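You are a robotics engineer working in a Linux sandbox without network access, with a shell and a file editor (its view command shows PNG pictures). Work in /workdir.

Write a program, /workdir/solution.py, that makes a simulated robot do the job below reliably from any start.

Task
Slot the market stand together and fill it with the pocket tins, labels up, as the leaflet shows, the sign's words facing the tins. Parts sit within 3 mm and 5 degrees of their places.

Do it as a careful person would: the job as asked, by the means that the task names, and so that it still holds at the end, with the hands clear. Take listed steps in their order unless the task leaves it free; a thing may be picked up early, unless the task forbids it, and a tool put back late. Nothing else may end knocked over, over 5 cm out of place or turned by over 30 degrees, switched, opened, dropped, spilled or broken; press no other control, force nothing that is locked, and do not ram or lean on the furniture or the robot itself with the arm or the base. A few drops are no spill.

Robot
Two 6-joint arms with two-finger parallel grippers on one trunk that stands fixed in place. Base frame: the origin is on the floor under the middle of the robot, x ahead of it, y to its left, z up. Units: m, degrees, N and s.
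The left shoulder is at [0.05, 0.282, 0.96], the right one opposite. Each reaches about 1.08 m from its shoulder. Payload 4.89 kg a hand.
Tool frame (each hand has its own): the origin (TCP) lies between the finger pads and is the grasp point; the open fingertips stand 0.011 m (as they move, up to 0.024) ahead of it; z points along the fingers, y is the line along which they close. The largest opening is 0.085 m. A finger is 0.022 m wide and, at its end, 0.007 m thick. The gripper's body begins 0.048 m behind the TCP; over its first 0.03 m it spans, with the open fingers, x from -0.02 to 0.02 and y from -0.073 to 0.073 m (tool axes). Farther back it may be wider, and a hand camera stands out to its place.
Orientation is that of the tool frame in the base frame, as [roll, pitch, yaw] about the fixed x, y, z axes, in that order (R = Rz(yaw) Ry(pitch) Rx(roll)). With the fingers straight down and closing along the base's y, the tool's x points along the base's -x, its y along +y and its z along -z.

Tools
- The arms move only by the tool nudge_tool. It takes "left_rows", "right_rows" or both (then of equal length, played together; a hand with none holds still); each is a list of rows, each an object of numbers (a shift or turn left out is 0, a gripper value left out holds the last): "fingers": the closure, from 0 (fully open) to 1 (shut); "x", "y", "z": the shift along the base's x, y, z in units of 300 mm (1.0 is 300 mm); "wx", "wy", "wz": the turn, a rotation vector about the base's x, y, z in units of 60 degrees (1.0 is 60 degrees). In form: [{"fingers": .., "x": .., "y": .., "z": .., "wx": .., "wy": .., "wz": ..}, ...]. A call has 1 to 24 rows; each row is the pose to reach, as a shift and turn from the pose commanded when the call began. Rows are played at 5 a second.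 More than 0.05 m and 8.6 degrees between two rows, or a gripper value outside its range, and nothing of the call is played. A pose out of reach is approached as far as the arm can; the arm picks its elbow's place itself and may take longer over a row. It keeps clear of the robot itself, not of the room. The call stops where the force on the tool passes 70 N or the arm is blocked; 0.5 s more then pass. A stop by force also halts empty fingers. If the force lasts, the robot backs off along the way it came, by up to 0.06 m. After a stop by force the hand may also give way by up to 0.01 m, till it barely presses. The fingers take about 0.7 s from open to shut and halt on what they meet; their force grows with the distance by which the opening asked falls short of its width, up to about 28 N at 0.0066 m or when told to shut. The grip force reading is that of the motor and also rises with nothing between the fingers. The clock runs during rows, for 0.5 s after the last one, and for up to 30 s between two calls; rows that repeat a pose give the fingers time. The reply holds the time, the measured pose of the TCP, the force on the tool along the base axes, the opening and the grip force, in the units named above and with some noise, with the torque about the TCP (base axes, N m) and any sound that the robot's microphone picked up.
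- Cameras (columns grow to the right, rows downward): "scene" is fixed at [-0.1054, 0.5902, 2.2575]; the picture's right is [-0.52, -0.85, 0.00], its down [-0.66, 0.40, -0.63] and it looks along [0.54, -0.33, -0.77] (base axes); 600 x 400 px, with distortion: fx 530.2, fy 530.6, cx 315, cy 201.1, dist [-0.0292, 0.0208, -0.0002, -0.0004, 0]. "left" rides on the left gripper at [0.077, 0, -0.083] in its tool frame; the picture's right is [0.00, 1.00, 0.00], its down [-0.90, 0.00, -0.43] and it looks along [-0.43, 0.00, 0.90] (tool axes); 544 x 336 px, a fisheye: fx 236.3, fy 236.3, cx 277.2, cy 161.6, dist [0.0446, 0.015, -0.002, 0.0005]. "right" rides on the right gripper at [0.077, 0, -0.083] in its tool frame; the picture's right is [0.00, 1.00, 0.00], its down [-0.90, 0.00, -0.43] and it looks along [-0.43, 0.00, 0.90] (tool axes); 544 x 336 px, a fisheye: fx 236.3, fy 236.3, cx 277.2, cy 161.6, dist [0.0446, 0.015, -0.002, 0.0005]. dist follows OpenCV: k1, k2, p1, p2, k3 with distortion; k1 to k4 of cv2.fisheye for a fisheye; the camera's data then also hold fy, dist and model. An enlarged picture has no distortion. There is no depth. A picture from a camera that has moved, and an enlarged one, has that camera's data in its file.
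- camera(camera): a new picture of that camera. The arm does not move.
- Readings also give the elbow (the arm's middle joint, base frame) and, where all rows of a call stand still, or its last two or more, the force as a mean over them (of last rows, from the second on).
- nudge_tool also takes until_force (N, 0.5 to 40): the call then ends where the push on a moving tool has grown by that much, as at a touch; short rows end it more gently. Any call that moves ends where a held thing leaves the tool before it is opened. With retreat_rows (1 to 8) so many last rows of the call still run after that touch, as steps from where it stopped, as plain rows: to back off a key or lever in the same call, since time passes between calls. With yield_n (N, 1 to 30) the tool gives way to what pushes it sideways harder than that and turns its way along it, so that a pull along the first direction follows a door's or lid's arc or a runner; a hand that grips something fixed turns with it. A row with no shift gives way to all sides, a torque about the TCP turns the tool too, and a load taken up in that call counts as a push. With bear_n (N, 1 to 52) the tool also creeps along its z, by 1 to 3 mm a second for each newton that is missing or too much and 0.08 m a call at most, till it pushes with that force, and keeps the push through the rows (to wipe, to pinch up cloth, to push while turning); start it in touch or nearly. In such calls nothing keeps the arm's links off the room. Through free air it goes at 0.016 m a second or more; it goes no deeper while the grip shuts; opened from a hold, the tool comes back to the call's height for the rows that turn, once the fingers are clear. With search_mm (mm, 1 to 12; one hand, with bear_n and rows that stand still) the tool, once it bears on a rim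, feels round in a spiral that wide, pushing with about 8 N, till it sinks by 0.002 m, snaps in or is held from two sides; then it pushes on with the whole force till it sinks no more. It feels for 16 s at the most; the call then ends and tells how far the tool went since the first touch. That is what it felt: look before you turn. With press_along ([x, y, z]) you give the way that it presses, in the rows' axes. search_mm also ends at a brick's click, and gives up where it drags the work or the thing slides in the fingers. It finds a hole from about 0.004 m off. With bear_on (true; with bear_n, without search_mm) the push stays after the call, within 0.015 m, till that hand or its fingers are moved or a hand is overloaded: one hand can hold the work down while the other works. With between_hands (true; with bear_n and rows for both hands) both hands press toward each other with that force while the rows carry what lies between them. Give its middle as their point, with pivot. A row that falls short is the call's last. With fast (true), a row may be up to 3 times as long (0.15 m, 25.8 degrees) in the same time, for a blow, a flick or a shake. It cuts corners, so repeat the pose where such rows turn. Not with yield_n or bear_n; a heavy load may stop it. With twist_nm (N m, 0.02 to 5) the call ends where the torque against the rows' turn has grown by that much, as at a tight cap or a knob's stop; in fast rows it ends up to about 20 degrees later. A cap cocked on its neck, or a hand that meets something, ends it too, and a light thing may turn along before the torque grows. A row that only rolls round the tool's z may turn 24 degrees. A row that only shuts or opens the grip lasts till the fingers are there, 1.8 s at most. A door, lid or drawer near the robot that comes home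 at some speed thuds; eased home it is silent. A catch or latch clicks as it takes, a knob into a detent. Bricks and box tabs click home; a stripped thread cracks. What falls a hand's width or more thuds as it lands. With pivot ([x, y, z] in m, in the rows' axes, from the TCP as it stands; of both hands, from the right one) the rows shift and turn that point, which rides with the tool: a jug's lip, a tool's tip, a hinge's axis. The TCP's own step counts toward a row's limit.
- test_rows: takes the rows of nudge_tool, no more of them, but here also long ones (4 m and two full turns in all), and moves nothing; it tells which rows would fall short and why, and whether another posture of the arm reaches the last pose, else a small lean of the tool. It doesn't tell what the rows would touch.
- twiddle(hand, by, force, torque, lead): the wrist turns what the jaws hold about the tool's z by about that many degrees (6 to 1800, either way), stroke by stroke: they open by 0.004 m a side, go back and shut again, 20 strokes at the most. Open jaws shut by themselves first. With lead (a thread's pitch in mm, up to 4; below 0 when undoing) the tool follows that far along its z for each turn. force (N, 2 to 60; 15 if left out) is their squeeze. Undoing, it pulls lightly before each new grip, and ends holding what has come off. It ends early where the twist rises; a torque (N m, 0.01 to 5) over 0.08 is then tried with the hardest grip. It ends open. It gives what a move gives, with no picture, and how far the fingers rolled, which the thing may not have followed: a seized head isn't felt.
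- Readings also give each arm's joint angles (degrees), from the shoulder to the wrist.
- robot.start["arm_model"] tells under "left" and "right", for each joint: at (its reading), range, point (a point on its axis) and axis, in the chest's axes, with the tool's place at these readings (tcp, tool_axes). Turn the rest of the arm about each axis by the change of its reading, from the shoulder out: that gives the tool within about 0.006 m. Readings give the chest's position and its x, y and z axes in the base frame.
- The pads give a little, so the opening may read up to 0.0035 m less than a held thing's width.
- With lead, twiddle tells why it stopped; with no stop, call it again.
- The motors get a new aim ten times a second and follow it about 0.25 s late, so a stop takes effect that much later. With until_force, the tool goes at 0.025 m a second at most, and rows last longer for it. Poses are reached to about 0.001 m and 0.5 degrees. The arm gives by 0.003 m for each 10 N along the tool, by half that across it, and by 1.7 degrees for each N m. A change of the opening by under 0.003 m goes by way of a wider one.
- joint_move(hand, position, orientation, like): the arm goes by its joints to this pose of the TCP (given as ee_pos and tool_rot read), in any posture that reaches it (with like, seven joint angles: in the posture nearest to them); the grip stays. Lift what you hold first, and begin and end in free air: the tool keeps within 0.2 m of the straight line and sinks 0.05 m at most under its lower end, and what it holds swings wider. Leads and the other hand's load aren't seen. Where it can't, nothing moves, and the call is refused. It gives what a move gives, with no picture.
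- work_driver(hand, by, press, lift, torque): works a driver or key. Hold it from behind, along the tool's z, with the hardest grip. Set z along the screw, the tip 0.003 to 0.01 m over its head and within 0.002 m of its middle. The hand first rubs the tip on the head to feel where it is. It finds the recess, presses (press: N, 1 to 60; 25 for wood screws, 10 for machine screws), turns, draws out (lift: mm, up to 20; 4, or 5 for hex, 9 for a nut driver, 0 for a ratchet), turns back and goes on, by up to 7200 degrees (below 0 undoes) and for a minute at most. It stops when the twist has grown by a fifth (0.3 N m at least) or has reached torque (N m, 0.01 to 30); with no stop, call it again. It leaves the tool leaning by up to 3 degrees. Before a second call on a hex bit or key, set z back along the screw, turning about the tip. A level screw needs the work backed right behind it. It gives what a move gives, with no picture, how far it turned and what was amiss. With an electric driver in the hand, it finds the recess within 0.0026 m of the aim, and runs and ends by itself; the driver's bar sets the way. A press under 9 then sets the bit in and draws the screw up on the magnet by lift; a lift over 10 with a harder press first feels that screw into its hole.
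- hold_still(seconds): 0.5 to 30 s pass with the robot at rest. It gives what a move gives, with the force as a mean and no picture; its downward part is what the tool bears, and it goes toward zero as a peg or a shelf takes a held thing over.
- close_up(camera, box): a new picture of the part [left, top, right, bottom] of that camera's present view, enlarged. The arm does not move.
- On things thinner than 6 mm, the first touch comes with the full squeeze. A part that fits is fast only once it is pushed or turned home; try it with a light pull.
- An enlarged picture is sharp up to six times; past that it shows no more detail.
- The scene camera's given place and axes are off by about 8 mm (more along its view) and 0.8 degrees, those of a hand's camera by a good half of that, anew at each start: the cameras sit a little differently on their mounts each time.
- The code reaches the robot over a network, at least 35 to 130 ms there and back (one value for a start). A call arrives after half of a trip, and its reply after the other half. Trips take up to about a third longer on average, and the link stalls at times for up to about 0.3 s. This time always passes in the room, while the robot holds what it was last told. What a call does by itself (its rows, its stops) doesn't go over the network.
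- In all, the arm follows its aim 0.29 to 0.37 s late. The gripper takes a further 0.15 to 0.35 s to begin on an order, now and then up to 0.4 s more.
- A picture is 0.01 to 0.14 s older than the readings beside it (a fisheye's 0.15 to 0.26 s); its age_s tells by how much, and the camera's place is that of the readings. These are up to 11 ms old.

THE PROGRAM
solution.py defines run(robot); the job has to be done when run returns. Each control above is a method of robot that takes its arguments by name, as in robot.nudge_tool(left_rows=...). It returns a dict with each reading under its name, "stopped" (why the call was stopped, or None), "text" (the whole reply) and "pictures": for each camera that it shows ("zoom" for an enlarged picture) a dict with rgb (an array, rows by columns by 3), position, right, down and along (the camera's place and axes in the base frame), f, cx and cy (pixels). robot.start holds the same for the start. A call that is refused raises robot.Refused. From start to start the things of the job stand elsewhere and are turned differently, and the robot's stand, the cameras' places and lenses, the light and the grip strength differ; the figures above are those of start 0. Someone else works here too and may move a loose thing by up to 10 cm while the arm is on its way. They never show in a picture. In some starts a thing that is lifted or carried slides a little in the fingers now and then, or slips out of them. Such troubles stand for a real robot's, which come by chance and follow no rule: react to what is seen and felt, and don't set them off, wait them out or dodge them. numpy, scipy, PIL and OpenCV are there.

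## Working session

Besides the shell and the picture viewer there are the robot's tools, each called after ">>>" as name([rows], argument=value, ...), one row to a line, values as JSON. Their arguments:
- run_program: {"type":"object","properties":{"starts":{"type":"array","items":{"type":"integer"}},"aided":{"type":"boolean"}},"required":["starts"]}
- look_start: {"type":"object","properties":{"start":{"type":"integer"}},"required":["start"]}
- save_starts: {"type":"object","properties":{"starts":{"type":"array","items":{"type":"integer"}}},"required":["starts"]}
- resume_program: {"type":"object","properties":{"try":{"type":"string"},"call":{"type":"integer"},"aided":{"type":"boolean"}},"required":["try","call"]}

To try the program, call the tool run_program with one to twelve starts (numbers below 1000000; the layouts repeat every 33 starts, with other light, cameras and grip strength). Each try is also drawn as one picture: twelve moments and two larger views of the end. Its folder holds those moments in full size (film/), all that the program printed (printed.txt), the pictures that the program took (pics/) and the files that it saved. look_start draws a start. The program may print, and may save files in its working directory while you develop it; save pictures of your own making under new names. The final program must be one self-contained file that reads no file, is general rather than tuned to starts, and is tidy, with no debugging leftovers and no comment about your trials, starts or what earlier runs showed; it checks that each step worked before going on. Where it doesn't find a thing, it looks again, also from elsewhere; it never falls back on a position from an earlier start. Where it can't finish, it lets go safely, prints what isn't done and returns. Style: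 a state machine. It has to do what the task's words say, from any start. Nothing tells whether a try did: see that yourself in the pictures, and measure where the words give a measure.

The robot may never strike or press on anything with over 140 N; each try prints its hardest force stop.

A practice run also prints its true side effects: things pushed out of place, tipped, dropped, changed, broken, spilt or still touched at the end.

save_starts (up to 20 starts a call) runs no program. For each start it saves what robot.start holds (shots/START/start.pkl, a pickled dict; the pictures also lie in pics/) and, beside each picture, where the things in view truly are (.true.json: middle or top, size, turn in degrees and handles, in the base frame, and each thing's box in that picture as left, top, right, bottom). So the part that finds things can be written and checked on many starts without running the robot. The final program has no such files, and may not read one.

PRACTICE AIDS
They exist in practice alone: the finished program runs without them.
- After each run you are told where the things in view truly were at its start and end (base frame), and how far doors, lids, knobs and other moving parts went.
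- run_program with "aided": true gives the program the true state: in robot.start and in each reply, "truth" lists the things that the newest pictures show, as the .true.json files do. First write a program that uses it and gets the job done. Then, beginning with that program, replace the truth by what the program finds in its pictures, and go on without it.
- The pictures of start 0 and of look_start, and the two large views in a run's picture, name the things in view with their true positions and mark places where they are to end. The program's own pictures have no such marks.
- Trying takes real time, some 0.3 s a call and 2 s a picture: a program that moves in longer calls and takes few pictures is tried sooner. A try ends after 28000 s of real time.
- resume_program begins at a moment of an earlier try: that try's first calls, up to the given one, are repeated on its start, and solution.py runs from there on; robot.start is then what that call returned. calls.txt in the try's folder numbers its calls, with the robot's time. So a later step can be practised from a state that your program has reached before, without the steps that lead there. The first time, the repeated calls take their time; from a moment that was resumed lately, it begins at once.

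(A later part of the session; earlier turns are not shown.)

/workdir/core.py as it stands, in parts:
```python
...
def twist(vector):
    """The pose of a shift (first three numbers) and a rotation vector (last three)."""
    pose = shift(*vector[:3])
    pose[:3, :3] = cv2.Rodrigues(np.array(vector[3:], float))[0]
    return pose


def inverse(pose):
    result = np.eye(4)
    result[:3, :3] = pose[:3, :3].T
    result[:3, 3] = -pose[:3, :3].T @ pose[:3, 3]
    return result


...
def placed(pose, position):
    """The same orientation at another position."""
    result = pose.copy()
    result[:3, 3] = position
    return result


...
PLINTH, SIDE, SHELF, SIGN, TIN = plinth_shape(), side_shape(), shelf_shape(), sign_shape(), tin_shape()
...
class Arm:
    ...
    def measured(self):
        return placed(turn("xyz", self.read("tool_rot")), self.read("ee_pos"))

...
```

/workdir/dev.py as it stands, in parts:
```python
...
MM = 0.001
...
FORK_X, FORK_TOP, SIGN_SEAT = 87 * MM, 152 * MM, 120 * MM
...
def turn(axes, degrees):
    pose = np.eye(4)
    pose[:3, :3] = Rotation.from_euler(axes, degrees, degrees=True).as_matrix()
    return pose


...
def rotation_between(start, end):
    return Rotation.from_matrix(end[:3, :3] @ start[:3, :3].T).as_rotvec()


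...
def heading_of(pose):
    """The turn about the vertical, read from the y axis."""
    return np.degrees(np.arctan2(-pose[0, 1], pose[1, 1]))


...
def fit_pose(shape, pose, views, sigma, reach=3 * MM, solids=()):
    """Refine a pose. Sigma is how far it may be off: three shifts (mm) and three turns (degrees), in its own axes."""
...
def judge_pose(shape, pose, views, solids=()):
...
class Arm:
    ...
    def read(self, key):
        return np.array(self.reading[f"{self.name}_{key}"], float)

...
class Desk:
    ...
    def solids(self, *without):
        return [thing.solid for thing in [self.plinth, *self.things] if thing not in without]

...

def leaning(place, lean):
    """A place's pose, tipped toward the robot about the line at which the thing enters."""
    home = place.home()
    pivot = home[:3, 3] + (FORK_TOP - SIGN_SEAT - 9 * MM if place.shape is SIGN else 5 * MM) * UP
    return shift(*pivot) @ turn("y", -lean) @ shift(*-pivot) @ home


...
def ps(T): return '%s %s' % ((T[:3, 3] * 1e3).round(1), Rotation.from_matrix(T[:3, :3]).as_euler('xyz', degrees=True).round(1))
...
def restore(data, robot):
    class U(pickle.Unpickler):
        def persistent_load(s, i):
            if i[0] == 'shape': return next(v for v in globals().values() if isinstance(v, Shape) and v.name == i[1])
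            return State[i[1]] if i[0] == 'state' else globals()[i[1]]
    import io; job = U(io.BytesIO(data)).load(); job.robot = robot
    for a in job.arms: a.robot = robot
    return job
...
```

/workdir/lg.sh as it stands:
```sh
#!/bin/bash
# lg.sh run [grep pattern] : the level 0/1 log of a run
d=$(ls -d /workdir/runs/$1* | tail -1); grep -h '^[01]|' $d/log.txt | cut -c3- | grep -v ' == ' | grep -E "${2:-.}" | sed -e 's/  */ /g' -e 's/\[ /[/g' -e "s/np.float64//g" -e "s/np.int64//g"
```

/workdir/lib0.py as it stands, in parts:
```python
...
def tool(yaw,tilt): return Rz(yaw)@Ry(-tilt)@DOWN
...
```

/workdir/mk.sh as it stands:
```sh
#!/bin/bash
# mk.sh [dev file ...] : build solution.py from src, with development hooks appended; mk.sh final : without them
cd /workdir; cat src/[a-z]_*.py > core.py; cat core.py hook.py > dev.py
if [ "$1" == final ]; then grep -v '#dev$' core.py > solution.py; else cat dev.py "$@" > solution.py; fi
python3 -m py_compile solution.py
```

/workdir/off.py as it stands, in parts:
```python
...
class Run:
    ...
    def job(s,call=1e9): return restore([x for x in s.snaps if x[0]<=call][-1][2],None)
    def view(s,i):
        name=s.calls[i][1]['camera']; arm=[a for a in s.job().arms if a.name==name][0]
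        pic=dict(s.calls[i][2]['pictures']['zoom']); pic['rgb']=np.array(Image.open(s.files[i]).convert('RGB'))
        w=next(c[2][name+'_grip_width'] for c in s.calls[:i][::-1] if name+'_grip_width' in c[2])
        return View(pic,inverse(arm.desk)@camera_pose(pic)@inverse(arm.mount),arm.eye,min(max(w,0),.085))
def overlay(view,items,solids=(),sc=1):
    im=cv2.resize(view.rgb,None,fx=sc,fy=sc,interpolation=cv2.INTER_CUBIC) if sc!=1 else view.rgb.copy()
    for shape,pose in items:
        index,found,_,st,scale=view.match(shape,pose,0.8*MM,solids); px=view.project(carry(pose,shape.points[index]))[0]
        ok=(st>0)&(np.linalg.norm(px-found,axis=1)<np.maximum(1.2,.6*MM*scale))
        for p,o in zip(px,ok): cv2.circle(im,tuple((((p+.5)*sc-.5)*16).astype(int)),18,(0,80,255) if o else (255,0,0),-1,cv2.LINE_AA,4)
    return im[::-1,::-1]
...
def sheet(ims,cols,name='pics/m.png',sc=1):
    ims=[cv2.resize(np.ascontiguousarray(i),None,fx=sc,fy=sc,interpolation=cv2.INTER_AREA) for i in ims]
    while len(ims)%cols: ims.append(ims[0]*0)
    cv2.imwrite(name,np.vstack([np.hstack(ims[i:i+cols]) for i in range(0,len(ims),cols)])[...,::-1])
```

View /workdir/runs/014_start5/film.png

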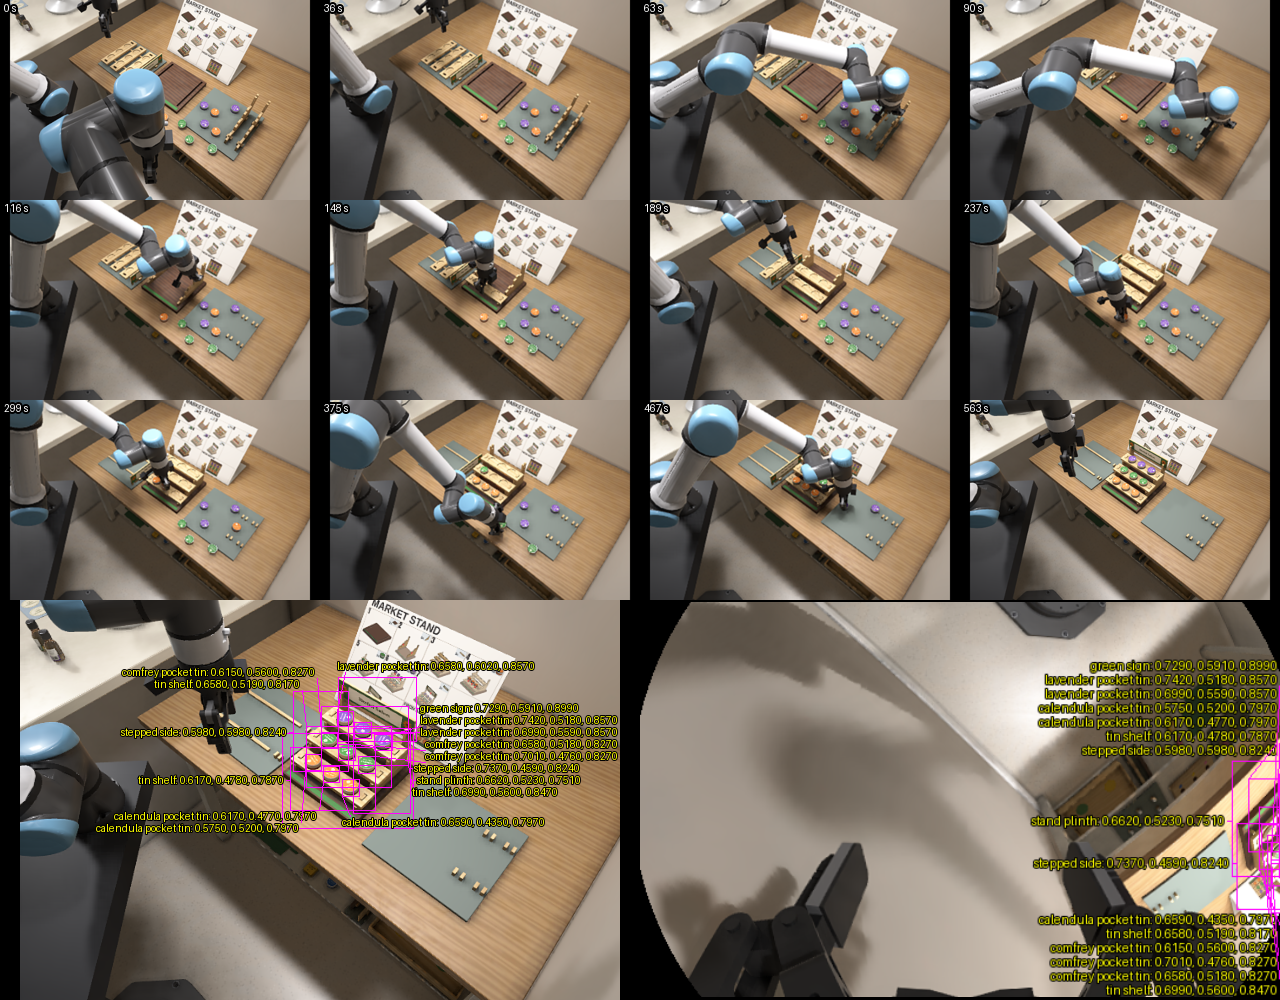

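```bash
cd /workdir && cat > t1.py <<'E'
from off import *
R=Run('014_start0'); ims=[]
print([i for i in R.files if 270<i<335])
J=R.job(282); J2=R.job(288)
print(ps(J.grip),ps(J2.grip))
for i in (277,284):
    v=R.view(i)
    if i==277: ims.append(overlay(v,[(SIGN,R.job(278).thing.pose)]))
    else:
        ims.append(overlay(v,[(SIGN,v.tool@inverse(J.grip))])); ims.append(overlay(v,[(SIGN,v.tool@inverse(J2.grip))]))
sheet(ims,3,sc=0.85)
for i in range(276,282):
    c=R.calls[i]
    if c[0]=='nudge_tool': print(i,len(c[1]['left_rows']),c[2]['stopped'],c[2]['left_ee_pos'],c[2]['left_tool_rot'],c[2]['left_joint angles'])
E
python3 t1.py
```

```text
[272, 275, 277, 284, 286, 309, 329, 331, 333]
[-20.5  -2.7  46.4] [-180.    44.9 -179.8] [-20.4  -2.1  56.6] [-179.3   44.8  179.8]
276 14 None [0.7642, 0.1645, 0.8333] [-179.7, 44.9, 177.3] [11.6, 43.7, 0.0, 104.4, 192.6, 96.0, 6.3]
278 6 None [0.7776, 0.1639, 0.817] [179.8, 44.9, 177.4] [11.6, 46.6, 0.0, 101.8, 192.9, 96.5, 6.4]
279 9 None [0.8003, 0.1638, 0.7955] [179.8, 44.9, 177.4] [11.2, 50.6, 0.0, 97.4, 192.6, 96.3, 6.1]
280 3 None [0.8003, 0.164, 0.7955] [179.7, 44.9, 177.4] [11.2, 50.7, 0.0, 97.4, 192.6, 96.3, 6.1]
281 8 None [0.8006, 0.1649, 0.8351] [179.8, 44.9, 177.4] [11.1, 46.1, 0.0, 98.1, 188.8, 96.2, 6.0]
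```

View /workdir/pics/m.png

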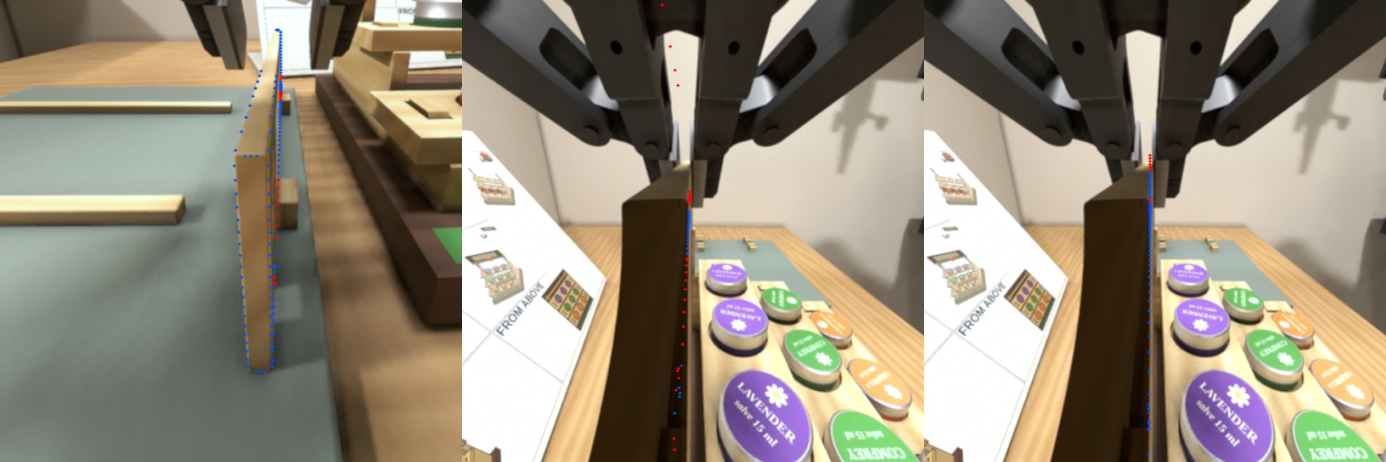

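```bash
cd /workdir && cat > t1.py <<'E'
from off import *
for name in ['014_start0','014_start8']:
    R=Run(name); out=[]
    for call,state,data in R.snaps:
        if call>330: break
        J=restore(data,None)
        if J.arm and state in('GRASP','CARRY','SEAT','RELEASE'):
            a=J.arm; out.append('%d%s%s%s'%(call,state[0].lower(),a.name[0].upper(),str(((a.measured()-a.aim)[:3,3]*1e3).round(1)).replace(' ',' ')))
    print(re.sub(r' +',' ',' '.join(out)).replace('[ ','['))
R=Run('014_start0')
for i in range(273,279):
    c=R.calls[i]
    if c[0]=='nudge_tool': print(i,list(c[1]),len(list(c[1].values())[0]),c[2]['text'][:200].split('\n')[0])
E
python3 t1.py; ./lg.sh 014_start5 | sed -n '/sign cost/,$p' | cut -c1-150; for s in 0 5 8 14; do ./lg.sh 014_start$s 'carry|peck' | awk '/carry/{printf "%s ",n; n=0} /peck/{n++} END{print n}'; done
```

```text
34gR[-1.5 1.4 0.7] 38cR[-1. -0.3 0. ] 43sR[-0.3 0.5 -0.4] 45rR[-0.7 0.3 -0. ] 54gR[-2.6 0.6 0.2] 58cR[-0. 1.5 -0.2] 62sR[-0.1 -1.2 -0.5] 64rR[-0.3 0.9 -0. ] 74gL[0.6 1.3 -0.2] 78cL[-0.2 1.3 0.7] 83sL[0.4 1.2 0.3] 85rL[-0.5 0.3 0. ] 94gL[-0.9 1.6 -0.9] 98cL[-0.8 -0.6 0.3] 101sL[1. -0.7 0.5] 103rL[-0. 0.4 0.1] 112gL[1.1 -0.5 1. ] 116cL[-0.7 0.5 0.2] 119sL[2.6 1.8 0.9] 121rL[-0.1 -0.2 2.2] 130gL[-0.3 -0.3 0.2] 134cL[-0.9 0.3 -0.2] 138sL[0.3 -0.2 -0.1] 140rL[-0.8 0.4 -0. ] 147gL[-0.8 -0.9 0.3] 151cL[0.2 0.5 0.3] 153sL[2.8 -1.8 2.6] 155rL[0.3 0.7 -0. ] 165gR[3.3 -1.2 0. ] 169cR[2.8 -0.3 0. ] 173sR[1.6 0.4 -0.7] 175rR[1.6 -0.4 0. ] 182gR[1.1 -1.7 0.1] 186cR[-0.3 0. 0.8] 190sR[0. -0.6 0.4] 192rR[0.9 -0.6 -0.1] 199gR[1.3 -2.2 -1.1] 203cR[-0.5 0.5 -1.1] 205sR[1.9 -0.1 1. ] 207rR[0.4 -0.6 -0.1] 214gR[-1.7 -0.4 -0.2] 218cR[0.9 -0. 0.8] 220sR[1. -0. 1.] 222rR[0.5 -0.3 -0.1] 229gR[-0.4 1. -1. ] 233cR[0.5 -0.4 -0.1] 235sR[-0.4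 -0.5 0.4] 237rR[1.1 -0.6 -0. ] 244gR[0.2 -0.6 -0. ] 248cR[0.6 -0.8 0. ] 252sR[0.6 0. 0.7] 254rR[-0.6 0. -0.1] 261gR[-0.3 1.2 -0.3] 265cR[-0.5 -0.5 0.1] 267sR[-1.3 1.7 1.8] 269rR[-0.1 0.7 -0. ] 277gL[-1.6 -4.2 2.3] 281cL[-0.3 -1.8 0. ] 286sL[-1.8 -1.2 1.3] 309sL[-0.7 -0.6 -0.5]
33gR[0.7 -0.4 0.1] 37cR[0.4 0.3 -0. ] 40sR[-0.3 1.4 0.6] 42rR[-0.3 0.5 0. ] 51gR[0.3 0.5 0.2] 55cR[-0.1 -0.1 0.7] 57sR[0.3 -0.4 0.5] 60rR[-0. 0.5 3.3] 70gL[-1. -0.9 -0.3] 74cL[-0.4 -1.3 1.3] 77sL[-1.3 -0.5 1.3] 79rL[0.1 -0.5 0. ] 88gL[-0.6 -1.5 0.8] 92cL[0.9 0.3 0.7] 95sL[0.1 0.3 -0.2] 97rL[0.4 0.3 0.1] 106gL[0.9 -0.4 0.2] 110cL[0.5 -0.8 1.1] 113sL[1.3 1.6 -1. ] 115rL[-0.1 0.9 0. ] 124gL[-0.5 1.6 0.6] 128cL[0. 0.4 0.4] 130sL[1.1 2.7 -0.1] 132rL[0.7 0.1 0.1] 139gL[-0.1 -0.9 -0. ] 143cL[-0.4 0.5 -0.3] 145sL[-0.8 -0.8 1.4] 147rL[-0.1 0.2 0.1] 175gR[-1. -1.6 -0.5] 179cR[-1.7 1.5 -0.9] 183sR[-0.1 0.8 -0.7] 201sR[-0.1 0.3 0.4] 203rR[0.4 0.1 0.1] 210gR[1.1 -0.1 -0. ] 214cR[-0. 0.2 0.3] 216sR[-0.1 -1.2 -0.4] 218rR[0.4 0.9 0. ] 225gR[0.4 0.7 0.7] 229cR[0.9 1. -0.3] 231sR[0.2 -0.6 -0.8] 233rR[0.4 0.5 0.1] 240gR[1.7 -0. -0.9] 244cR[-0.1 0.3 -0.3] 248sR[-0. -0.6 -0. ] 250rR[0.5 0. 0. ] 257gR[0.3 -0.9 -1.2] 261cR[-0.2 0.5 -0.5] 263sR[0.3 -0.3 -1.3] 265rR[-0.5 1.1 -0. ] 272gR[-0.5 0.9 -0.6] 276cR[0.1 0.7 0. ] 278sR[-0.3 -1.2 -1.2] 280rR[-0.4 0.4 0. ] 287gR[-0.7 0. 0. ] 291cR[-0.3 -0.6 0.1] 293sR[-0. 1.2 -0. ] 295rR[-0.6 0.1 -0.1] 303gL[0.5 0.9 1.3] 307cL[0.1 0.4 -0.2] 310sL[0.7 1.1 2.3] 316rL[-0.1 0.4 0. ]
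273 ['right_rows'] 16 time_s: 546.7
274 ['left_rows'] 12 time_s: 549.9
276 ['left_rows'] 14 time_s: 556.4
278 ['left_rows'] 6 time_s: 558.4
265 513s sign cost 0.9 ('left', '[-25.5 166. -13.2] [0.1 0. -0.7]', '[0. 0. 46.] [-180. 0. -180.]')
267 517s inspect ('[-25.2 166. -13.2] [0.1 -0.1 -0.6]', (0.9), (175))
267 517s sign face 1.0 144.7 119.0
269 520s approach [-25.2 166. -13.4] [0.1 -0.1 -0.6] [90. 95.] 251 [0. 0. 46.] [-180. 0. -180.]
271 525s grasp None [-1.3 0.7 1.5] [0.2 0.1 -0. ] [0.6 0.4 -0.1]
272 527s closed 6.2 36.3 [0.4 0.7 -0.8]
273 529s lifted 6.2 [0.5 -0.1 -0.1]
273 529s carry sign 0.6 [0. 0. 0.] [0. 0. 0.]
276 537s in hand [0. 0.2 -0.3] [-0.2 -0.5 -0.2] 1.0 22
276 537s support [0.4 0.1 -0. ] [0. 0. -0.] 0.84 57
276 537s support [0. -0.1 0. ] [0. -0. 0.] 0.61 20
279 548s peck [0. 0.] [0.6 0.5 -0.3] [-0.7 -0.1 0.1] [0.8 0.6 1.2]
284 555s verify [-0.3 0.3 0.1] [0.1 -0. -0.1] [99. 90.] 299
288 560s review left side [0.8 -0.5 -0.1] [-0. -0.1 -0.2] [85. 68.] 266 True
288 560s review right side [1.6 -0.8 -0.4] [0. -0.3 0.1] [68. 69.] 227 True
288 560s review lowest shelf [1. 0.5 -0.3] [0.9 0.1 0.1] [86. 95.] 339 True
288 560s review middle shelf [0.9 0.7 -0.1] [0.8 0. 0.1] [92. 96.] 332 True
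288 560s review top shelf [1.2 0.2 0.4] [0.6 0. 0. ] [93. 89.] 329 True
288 560s review calendula tin 1 [0.1 0.3 0.2] [1.3 -1.2 29.8] [85. 79.] 79 True
288 560s review calendula tin 2 [-0.5 -0.4 0. ] [1.1 -1.7 15.2] [90. 88.] 85 True
288 560s review calendula tin 3 [-0.2 0.7 0.6] [0.3 -1. 29.8] [96. 94.] 91 True
288 560s review comfrey tin 1 [-0.6 -0.8 0.4] [0.5 0.4 29.8] [88. 100.] 90 True
288 560s review comfrey tin 2 [-0.8 -0.2 0.8] [0.7 -0.1 30. ] [92. 100.] 92 True
288 560s review comfrey tin 3 [-0.3 -0.5 0.9] [0.5 -0.6 29.9] [100. 98.] 95 True
288 560s review lavender tin 1 [0.6 -1.2 1. ] [0.1 -0.3 59.9] [100. 96.] 94 True
288 560s review lavender tin 2 [-0.3 -0.3 0.8] [0.3 -0.1 15. ] [100. 100.] 96 True
288 560s review lavender tin 3 [1. -0.3 0.8] [0. -0.6 14.7] [98. 100.] 95 True
288 560s review sign [0.3 0.4 0.1] [-0.2 0.3 0.4] [85. 86.] 340 True
289 563s cpu 56 s
 1 1 1 1 1 1 1 1 1 1 1 1 1 1 42 1
 1 1 1 1 1 1 1 1 1 1 1 1 1 1 1
 1 1 1 1 1 1 1 8 1 1 1 1 1 1 2
 1 1 1 1 1 1 36 0 0
```

```bash
cd /workdir && ./lg.sh 014_start14 | sed -n '/calendula tin 2 cost/,/calendula tin 3 cost/p' | cut -c1-120 | (head -20; echo ...; tail -5); echo;  ./lg.sh 014_start8 | sed -n '/calendula tin 3 cost/,/comfrey tin 1 cost/p' | cut -c1-130; cat > t1.py <<'E'
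from off import *
R=Run('014_start0')
J=R.job(272); a=J.arms[0]; aim=a.aim
for i in range(273,290):
    c=R.calls[i]
    if c[0]=='nudge_tool':
        if 'left_rows' in c[1]:
            r=c[1]['left_rows'][-1]; v=np.array([r[k] for k in('x','y','z','wx','wy','wz')])
            aim=placed(twist(np.r_[0,0,0,np.radians(v[3:]*60)])@aim,aim[:3,3]+v[:3]*.3)
        print(i,list(c[1]),((np.array(c[2]['left_ee_pos'])-aim[:3,3])*1e3).round(1),c[2]['stopped'])
E
python3 t1.py | cut -c1-100
```

```text
126 248s calendula tin 2 cost 0.1 ('right', '[-16.1 -205. -10.3] [1.9 -1.6 -0. ]', '[-1.8 -0.5 30.9] [-180. 10. -165.]')
128 252s inspect ('[-15.1 -203.3 -13.7] [-0.3 -0. -0. ]', (1.0), (55))
130 255s approach [-15.4 -203.2 -13.4] [-0.4 0.2 -0. ] [100. 100.] 110 [-1.8 -0.5 30.9] [-180. 10. -165.]
132 260s grasp None [-0.5 0.3 0.7] [0.2 0.2 -0.3] [1.6 -0.3 -0.1]
133 262s closed 39.5 43.0 [0.9 -0.6 0.1]
134 264s lifted 39.5 [-0.4 -0.1 -0.4]
134 264s carry calendula tin 2 0.1 [0. 0. 0.] [0. 0. 15.]
136 267s in hand [-1.4 1.3 2.7] [2.5 -2. -0. ] 0.62 32
136 267s support [-0.4 0.1 -0. ] [-0. 0. 0.] 0.93 114
138 269s in hand [0.3 -2.2 -0.5] [-4.2 0.2 -0. ] 0.69 38
138 269s support [-0.1 0. -0. ] [-0. 0. 0.] 0.93 99
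140 271s in hand [0.1 -0.2 0. ] [-0.7 -0.2 0. ] 0.65 36
140 271s support [0.2 -0.1 -0. ] [-0. 0. -0.] 0.95 104
142 275s peck [0. 0.] [-0.2 -0.1 3.1] [-0.2 -0.2 -0. ] [0. -0.6 0. ]
144 278s peck [0.2 0.2] [0. 0.3 3. ] [-0.2 -0.2 -0. ] [-0. 0.7 0.7]
146 281s peck [0.6 -0.6] [0.7 -0.7 3.2] [0.3 -0.1 0.1] [0.3 1. 0. ]
148 284s peck [-1.2 0.4] [-0.9 0. 3.3] [0.3 -0.1 0.1] [-1.1 0.4 1.2]
150 287s peck [0.8 1.4] [1.2 0.8 3.4] [-0.5 0.4 -0. ] [0.3 0.1 0.7]
152 291s peck [-0.6 -1.8] [-0.5 -1.9 3.2] [-0.3 -0.1 -0. ] [0.6 0.7 0.9]
154 294s peck [-0.8 1.8] [-0.3 1.2 4.6] [-0.3 -0. -0. ] [-0.4 -0.4 0. ]
...

150 307s calendula tin 3 cost inf False
170 338s calendula tin 3 cost 2.3 ('right', '[-5.2 -252.4 -9.6] [-0.8 -3.6 0. ]', '[-1.9 0. 30.9] [180. 10. 180.]')
173 346s inspect ('[-3.1 -251.2 -13.9] [-0.2 -0.1 -0. ]', (0.98), (54))
175 348s approach [-4.5 -251.8 -13. ] [-0.8 0.3 -0. ] [58. 100.] 87 [-1.4 -1.4 30.9] [-180. 10. -135.]
177 352s grasp None [0.3 1. 0.6] [0.1 0.1 -0.1] [0.5 -0.1 -0.8]
178 354s closed 39.6 25.8 [0.7 0. 0.6]
179 356s lifted 39.6 [0. 0. -0.6]
179 356s carry calendula tin 3 0.1 [0. 0. 0.] [0. 0. -15.]
181 360s in hand [0.8 -0.5 2.1] [0.2 -2.6 -0. ] 0.62 31
181 360s support [0.8 0.2 0. ] [0. -0. 0.2] 0.87 122
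183 362s in hand [-0.1 -0.4 0. ] [-0.7 -0. 0. ] 0.72 36
183 362s support [-0. -0.1 0. ] [0. 0. 0.] 0.9 117
185 366s peck [0. 0.] [-0.3 0.4 3.1] [-0. -0.1 -0.1] [0.4 -1.2 1.5]
187 369s peck [0.2 -0.4] [-0.1 0.2 3.3] [0.1 -0. -0.1] [-0.7 0.6 0.8]
189 372s peck [0.4 -1. ] [0.3 -0.6 3. ] [0. -0.1 -0.2] [-0.9 -0.1 0.2]
191 375s peck [1.4 0.4] [1.1 0.4 2.9] [0. -0.1 0.3] [-0.8 -0.9 0. ]
193 378s peck [-1.4 -0.8] [-0.9 -0.5 2.8] [-0.1 -0.2 0.3] [0.9 0.6 -0.1]
195 381s peck [-0.6 1.8] [-0.9 1.4 3. ] [-0.2 -0.1 -0.3] [0.8 -0.4 0.6]
197 385s peck [0.6 -1.8] [0.3 -1.2 3. ] [0.1 0.1 0.2] [0.1 0.5 0.4]
199 386s in hand [-0.1 1.2 -2. ] [-0.1 2.2 -0. ] 0.76 38
199 386s support [-0.5 0.1 0. ] [-0. 0. 0.1] 0.87 115
201 388s in hand [-0.2 0.4 0. ] [0.8 0.5 0. ] 0.7 35
201 388s support [-0. -0.3 0. ] [-0. 0. 0.] 0.87 111
203 392s peck [1.4 1.6] [1.7 1.7 0.6] [-0.2 -0.2 0.2] [-0.2 1. 1.1]
206 396s verify [1.8 1.7 -0.2] [-0.3 0.1 -14.8] [81.] 39
206 396s comfrey tin 1 cost 1.3 ('right', '[-194.4 55.1 -21.5] [3.2 -0.3 -0. ]', '[-2.5 -1.4 31.4] [180. 15. -150.]')
273 ['right_rows'] [-1.3 -3.1  1.2] None
274 ['left_rows'] [-0.2 -2.9 -0.4] None
276 ['left_rows'] [-1.6 -4.2  2.3] None
278 ['left_rows'] [-2.1 -3.7  0.7] None
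279 ['left_rows', 'until_force'] [-1.2 -4.   0.7] None
280 ['left_rows'] [-1.2 -3.8  0.7] None
281 ['left_rows'] [-0.9 -2.9  0.3] None
282 ['left_rows'] [-3.4 -2.7  3. ] None
283 ['left_rows'] [-3.6 -2.   2.2] None
285 ['left_rows'] [-3.2 -2.8  2.1] None
287 ['left_rows'] [-2.  -2.   2.4] None
288 ['left_rows', 'until_force'] [-1.6 -3.2 22.8] stopped in row 9 (left hand): the force on the too
289 ['left_rows', 'until_force'] [-1.2 -2.4 51.5] stopped in row 5 (left hand): the force on the too
```

```bash
cd /workdir && cat > t1.py <<'E'
from off import *
ims=[]
for name,calls in (('014_start14',(136,)),('014_start8',(181,)),('014_start5',(276,)),('014_start8',(310,))):
  R=Run(name)
  for i in calls:
    J=R.job(i-1); v=R.view(i)
    ims.append(overlay(v,[(J.thing.shape,v.tool@inverse(J.grip))]))
R=Run('014_start8')
for st in (0,2):
    i=[s[0] for s in R.snaps if s[1]=='ALIGN'][st]; J=R.job(i); v=R.view(i+1); ims.append(overlay(v,[(J.thing.shape,v.tool@inverse(J.grip))]))
sheet(ims,3,sc=0.85)
E
python3 t1.py
```

```text
(no output)
```

View /workdir/pics/m.png

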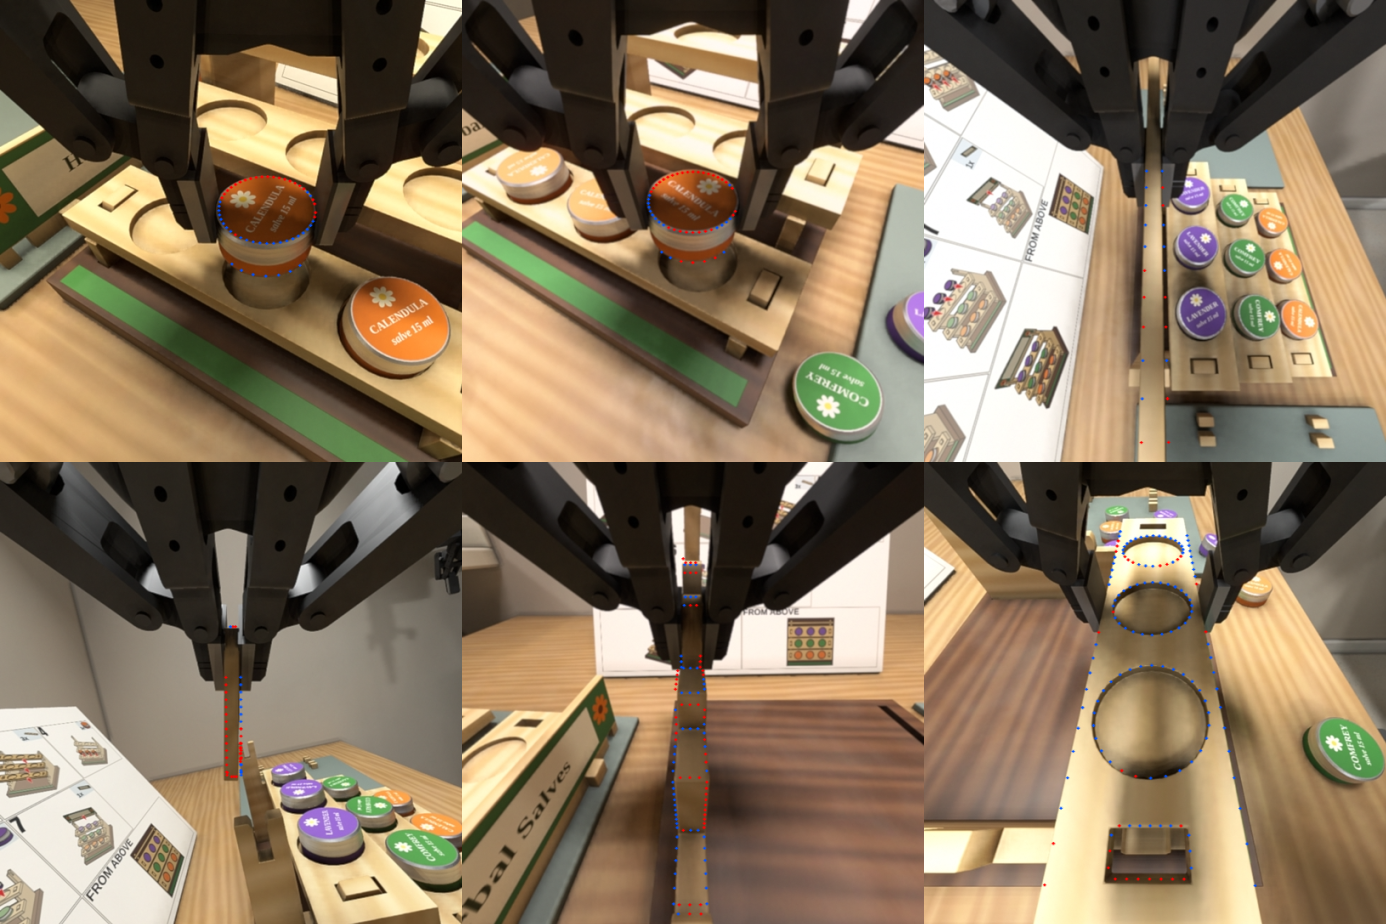

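```bash
cd /workdir && python3 - <<'E'
def sub(path, old, new, count=1):
    s=open(path).read(); assert old in s, (path, old[:60]); open(path,'w').write(s.replace(old,new,count))
sub('/workdir/src/e_plan.py','def leaning(place, lean):','''def centred(shape, grip):
    """A grip once the fingers have shut: they centre the thing, and its y axis is the line along which they close."""
    if shape.round:
        grip = turn("z", -heading_of(grip)) @ grip
    closing = grip[:3, 1] * np.sign(grip[1, 1])
    return placed(twist(np.r_[0, 0, 0, np.cross(closing, (0, 1, 0))]) @ grip, grip[:3, 3] * (1, 0, 1))


def leaning(place, lean):''')
sub('/workdir/src/e_plan.py','FORK_TOP - SIGN_SEAT - 9 * MM if','14 * MM if')
E
./mk.sh; cat > t1.py <<'E'
from off import *
import dev
out={}
for name in ('014_start14','014_start8','014_start5','014_start0'):
  R=Run(name); prev=None
  for call,state,data in R.snaps:
    if state=='ALIGN' and prev=='CARRY':
        J=restore(data,None); v=R.view(call+1); sh=J.thing.shape; g=centred(sh,J.grip); P=v.tool@inverse(g); S=J.desk.solids(J.thing)
        f0=judge_pose(sh,P,[v],S); f1=fit_pose(sh,P,[v],(3,.4,3,.3,4,.3),1.2*MM,S); f2=fit_pose(sh,P,[v],(3,.4,3,.3,4,.3),3*MM,S)
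        d=lambda f:np.r_[(inverse(P)@f.pose)[:3,3]*1e3,np.degrees(rotation_between(np.eye(4),inverse(P)@f.pose)),f.support*100]
        out.setdefault(sh.name,[]).append(np.r_[f0.support*100,d(f1),d(f2)])
    prev=state
for k,v in out.items():
    v=np.array(v); print(k,len(v)); print(' mean',v.mean(0)); print(' sd  ',v.std(0)); print(' max ',abs(v).max(0)); print(' min ',v.min(0)[[0,7,14]])
E
python3 t1.py
```

```text
side 8
 mean [56.7 -0.5 -0.1  0.3  0.2 -0.3 -0.1 85.3 -0.7 -0.1  0.5  0.2 -0.3 -0.1 86.5]
 sd   [24.   0.6  0.3  0.7  0.1  0.5  0.1  3.6  0.8  0.3  0.8  0.1  0.3  0.1  3.6]
 max  [76.3  1.8  0.5  1.8  0.3  0.7  0.2 91.2  2.6  0.5  2.   0.3  0.7  0.2 94.9]
 min  [13.  77.8 83.5]
shelf 12
 mean [68.7 -0.5  0.3 -0.3 -0.   0.  -0.1 94.4 -0.5  0.3 -0.3 -0.   0.  -0.1 94.2]
 sd   [12.1  0.2  0.3  0.3  0.   0.1  0.1  2.5  0.2  0.3  0.3  0.   0.1  0.1  2.6]
 max  [90.7  0.7  0.8  0.7  0.1  0.3  0.4 97.9  0.7  0.8  0.7  0.1  0.3  0.4 97.9]
 min  [50.7 89.2 88.5]
tin 29
 mean [53.1  0.3 -0.2 -0.2  0.  -0.6  0.  83.8  0.1 -0.2  0.1  0.  -0.5 -0.  85.8]
 sd   [22.4  0.6  0.4  0.8  0.1  0.9  0.  13.   0.6  0.4  1.1  0.1  0.6  0.  12.8]
 max  [ 92.7   2.5   0.8   2.3   0.2   4.5   0.  100.    1.2   0.8   3.7   0.2   2.2   0.  100. ]
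 min  [ 8.9 59.6 59.3]
sign 4
 mean [42.3  0.2  0.2 -0.   0.1  0.1 -0.3 91.8  0.7  0.3 -0.2  0.1  0.8 -0.4 89.2]
 sd   [37.9  1.2  0.1  0.2  0.1  0.7  0.2  8.6  2.4  0.2  0.2  0.1  1.7  0.2 12.4]
 max  [100.    2.1   0.3   0.3   0.2   1.    0.6 100.    4.8   0.5   0.4   0.2   3.6   0.6 100. ]
 min  [ 0.  80.  69.8]
```

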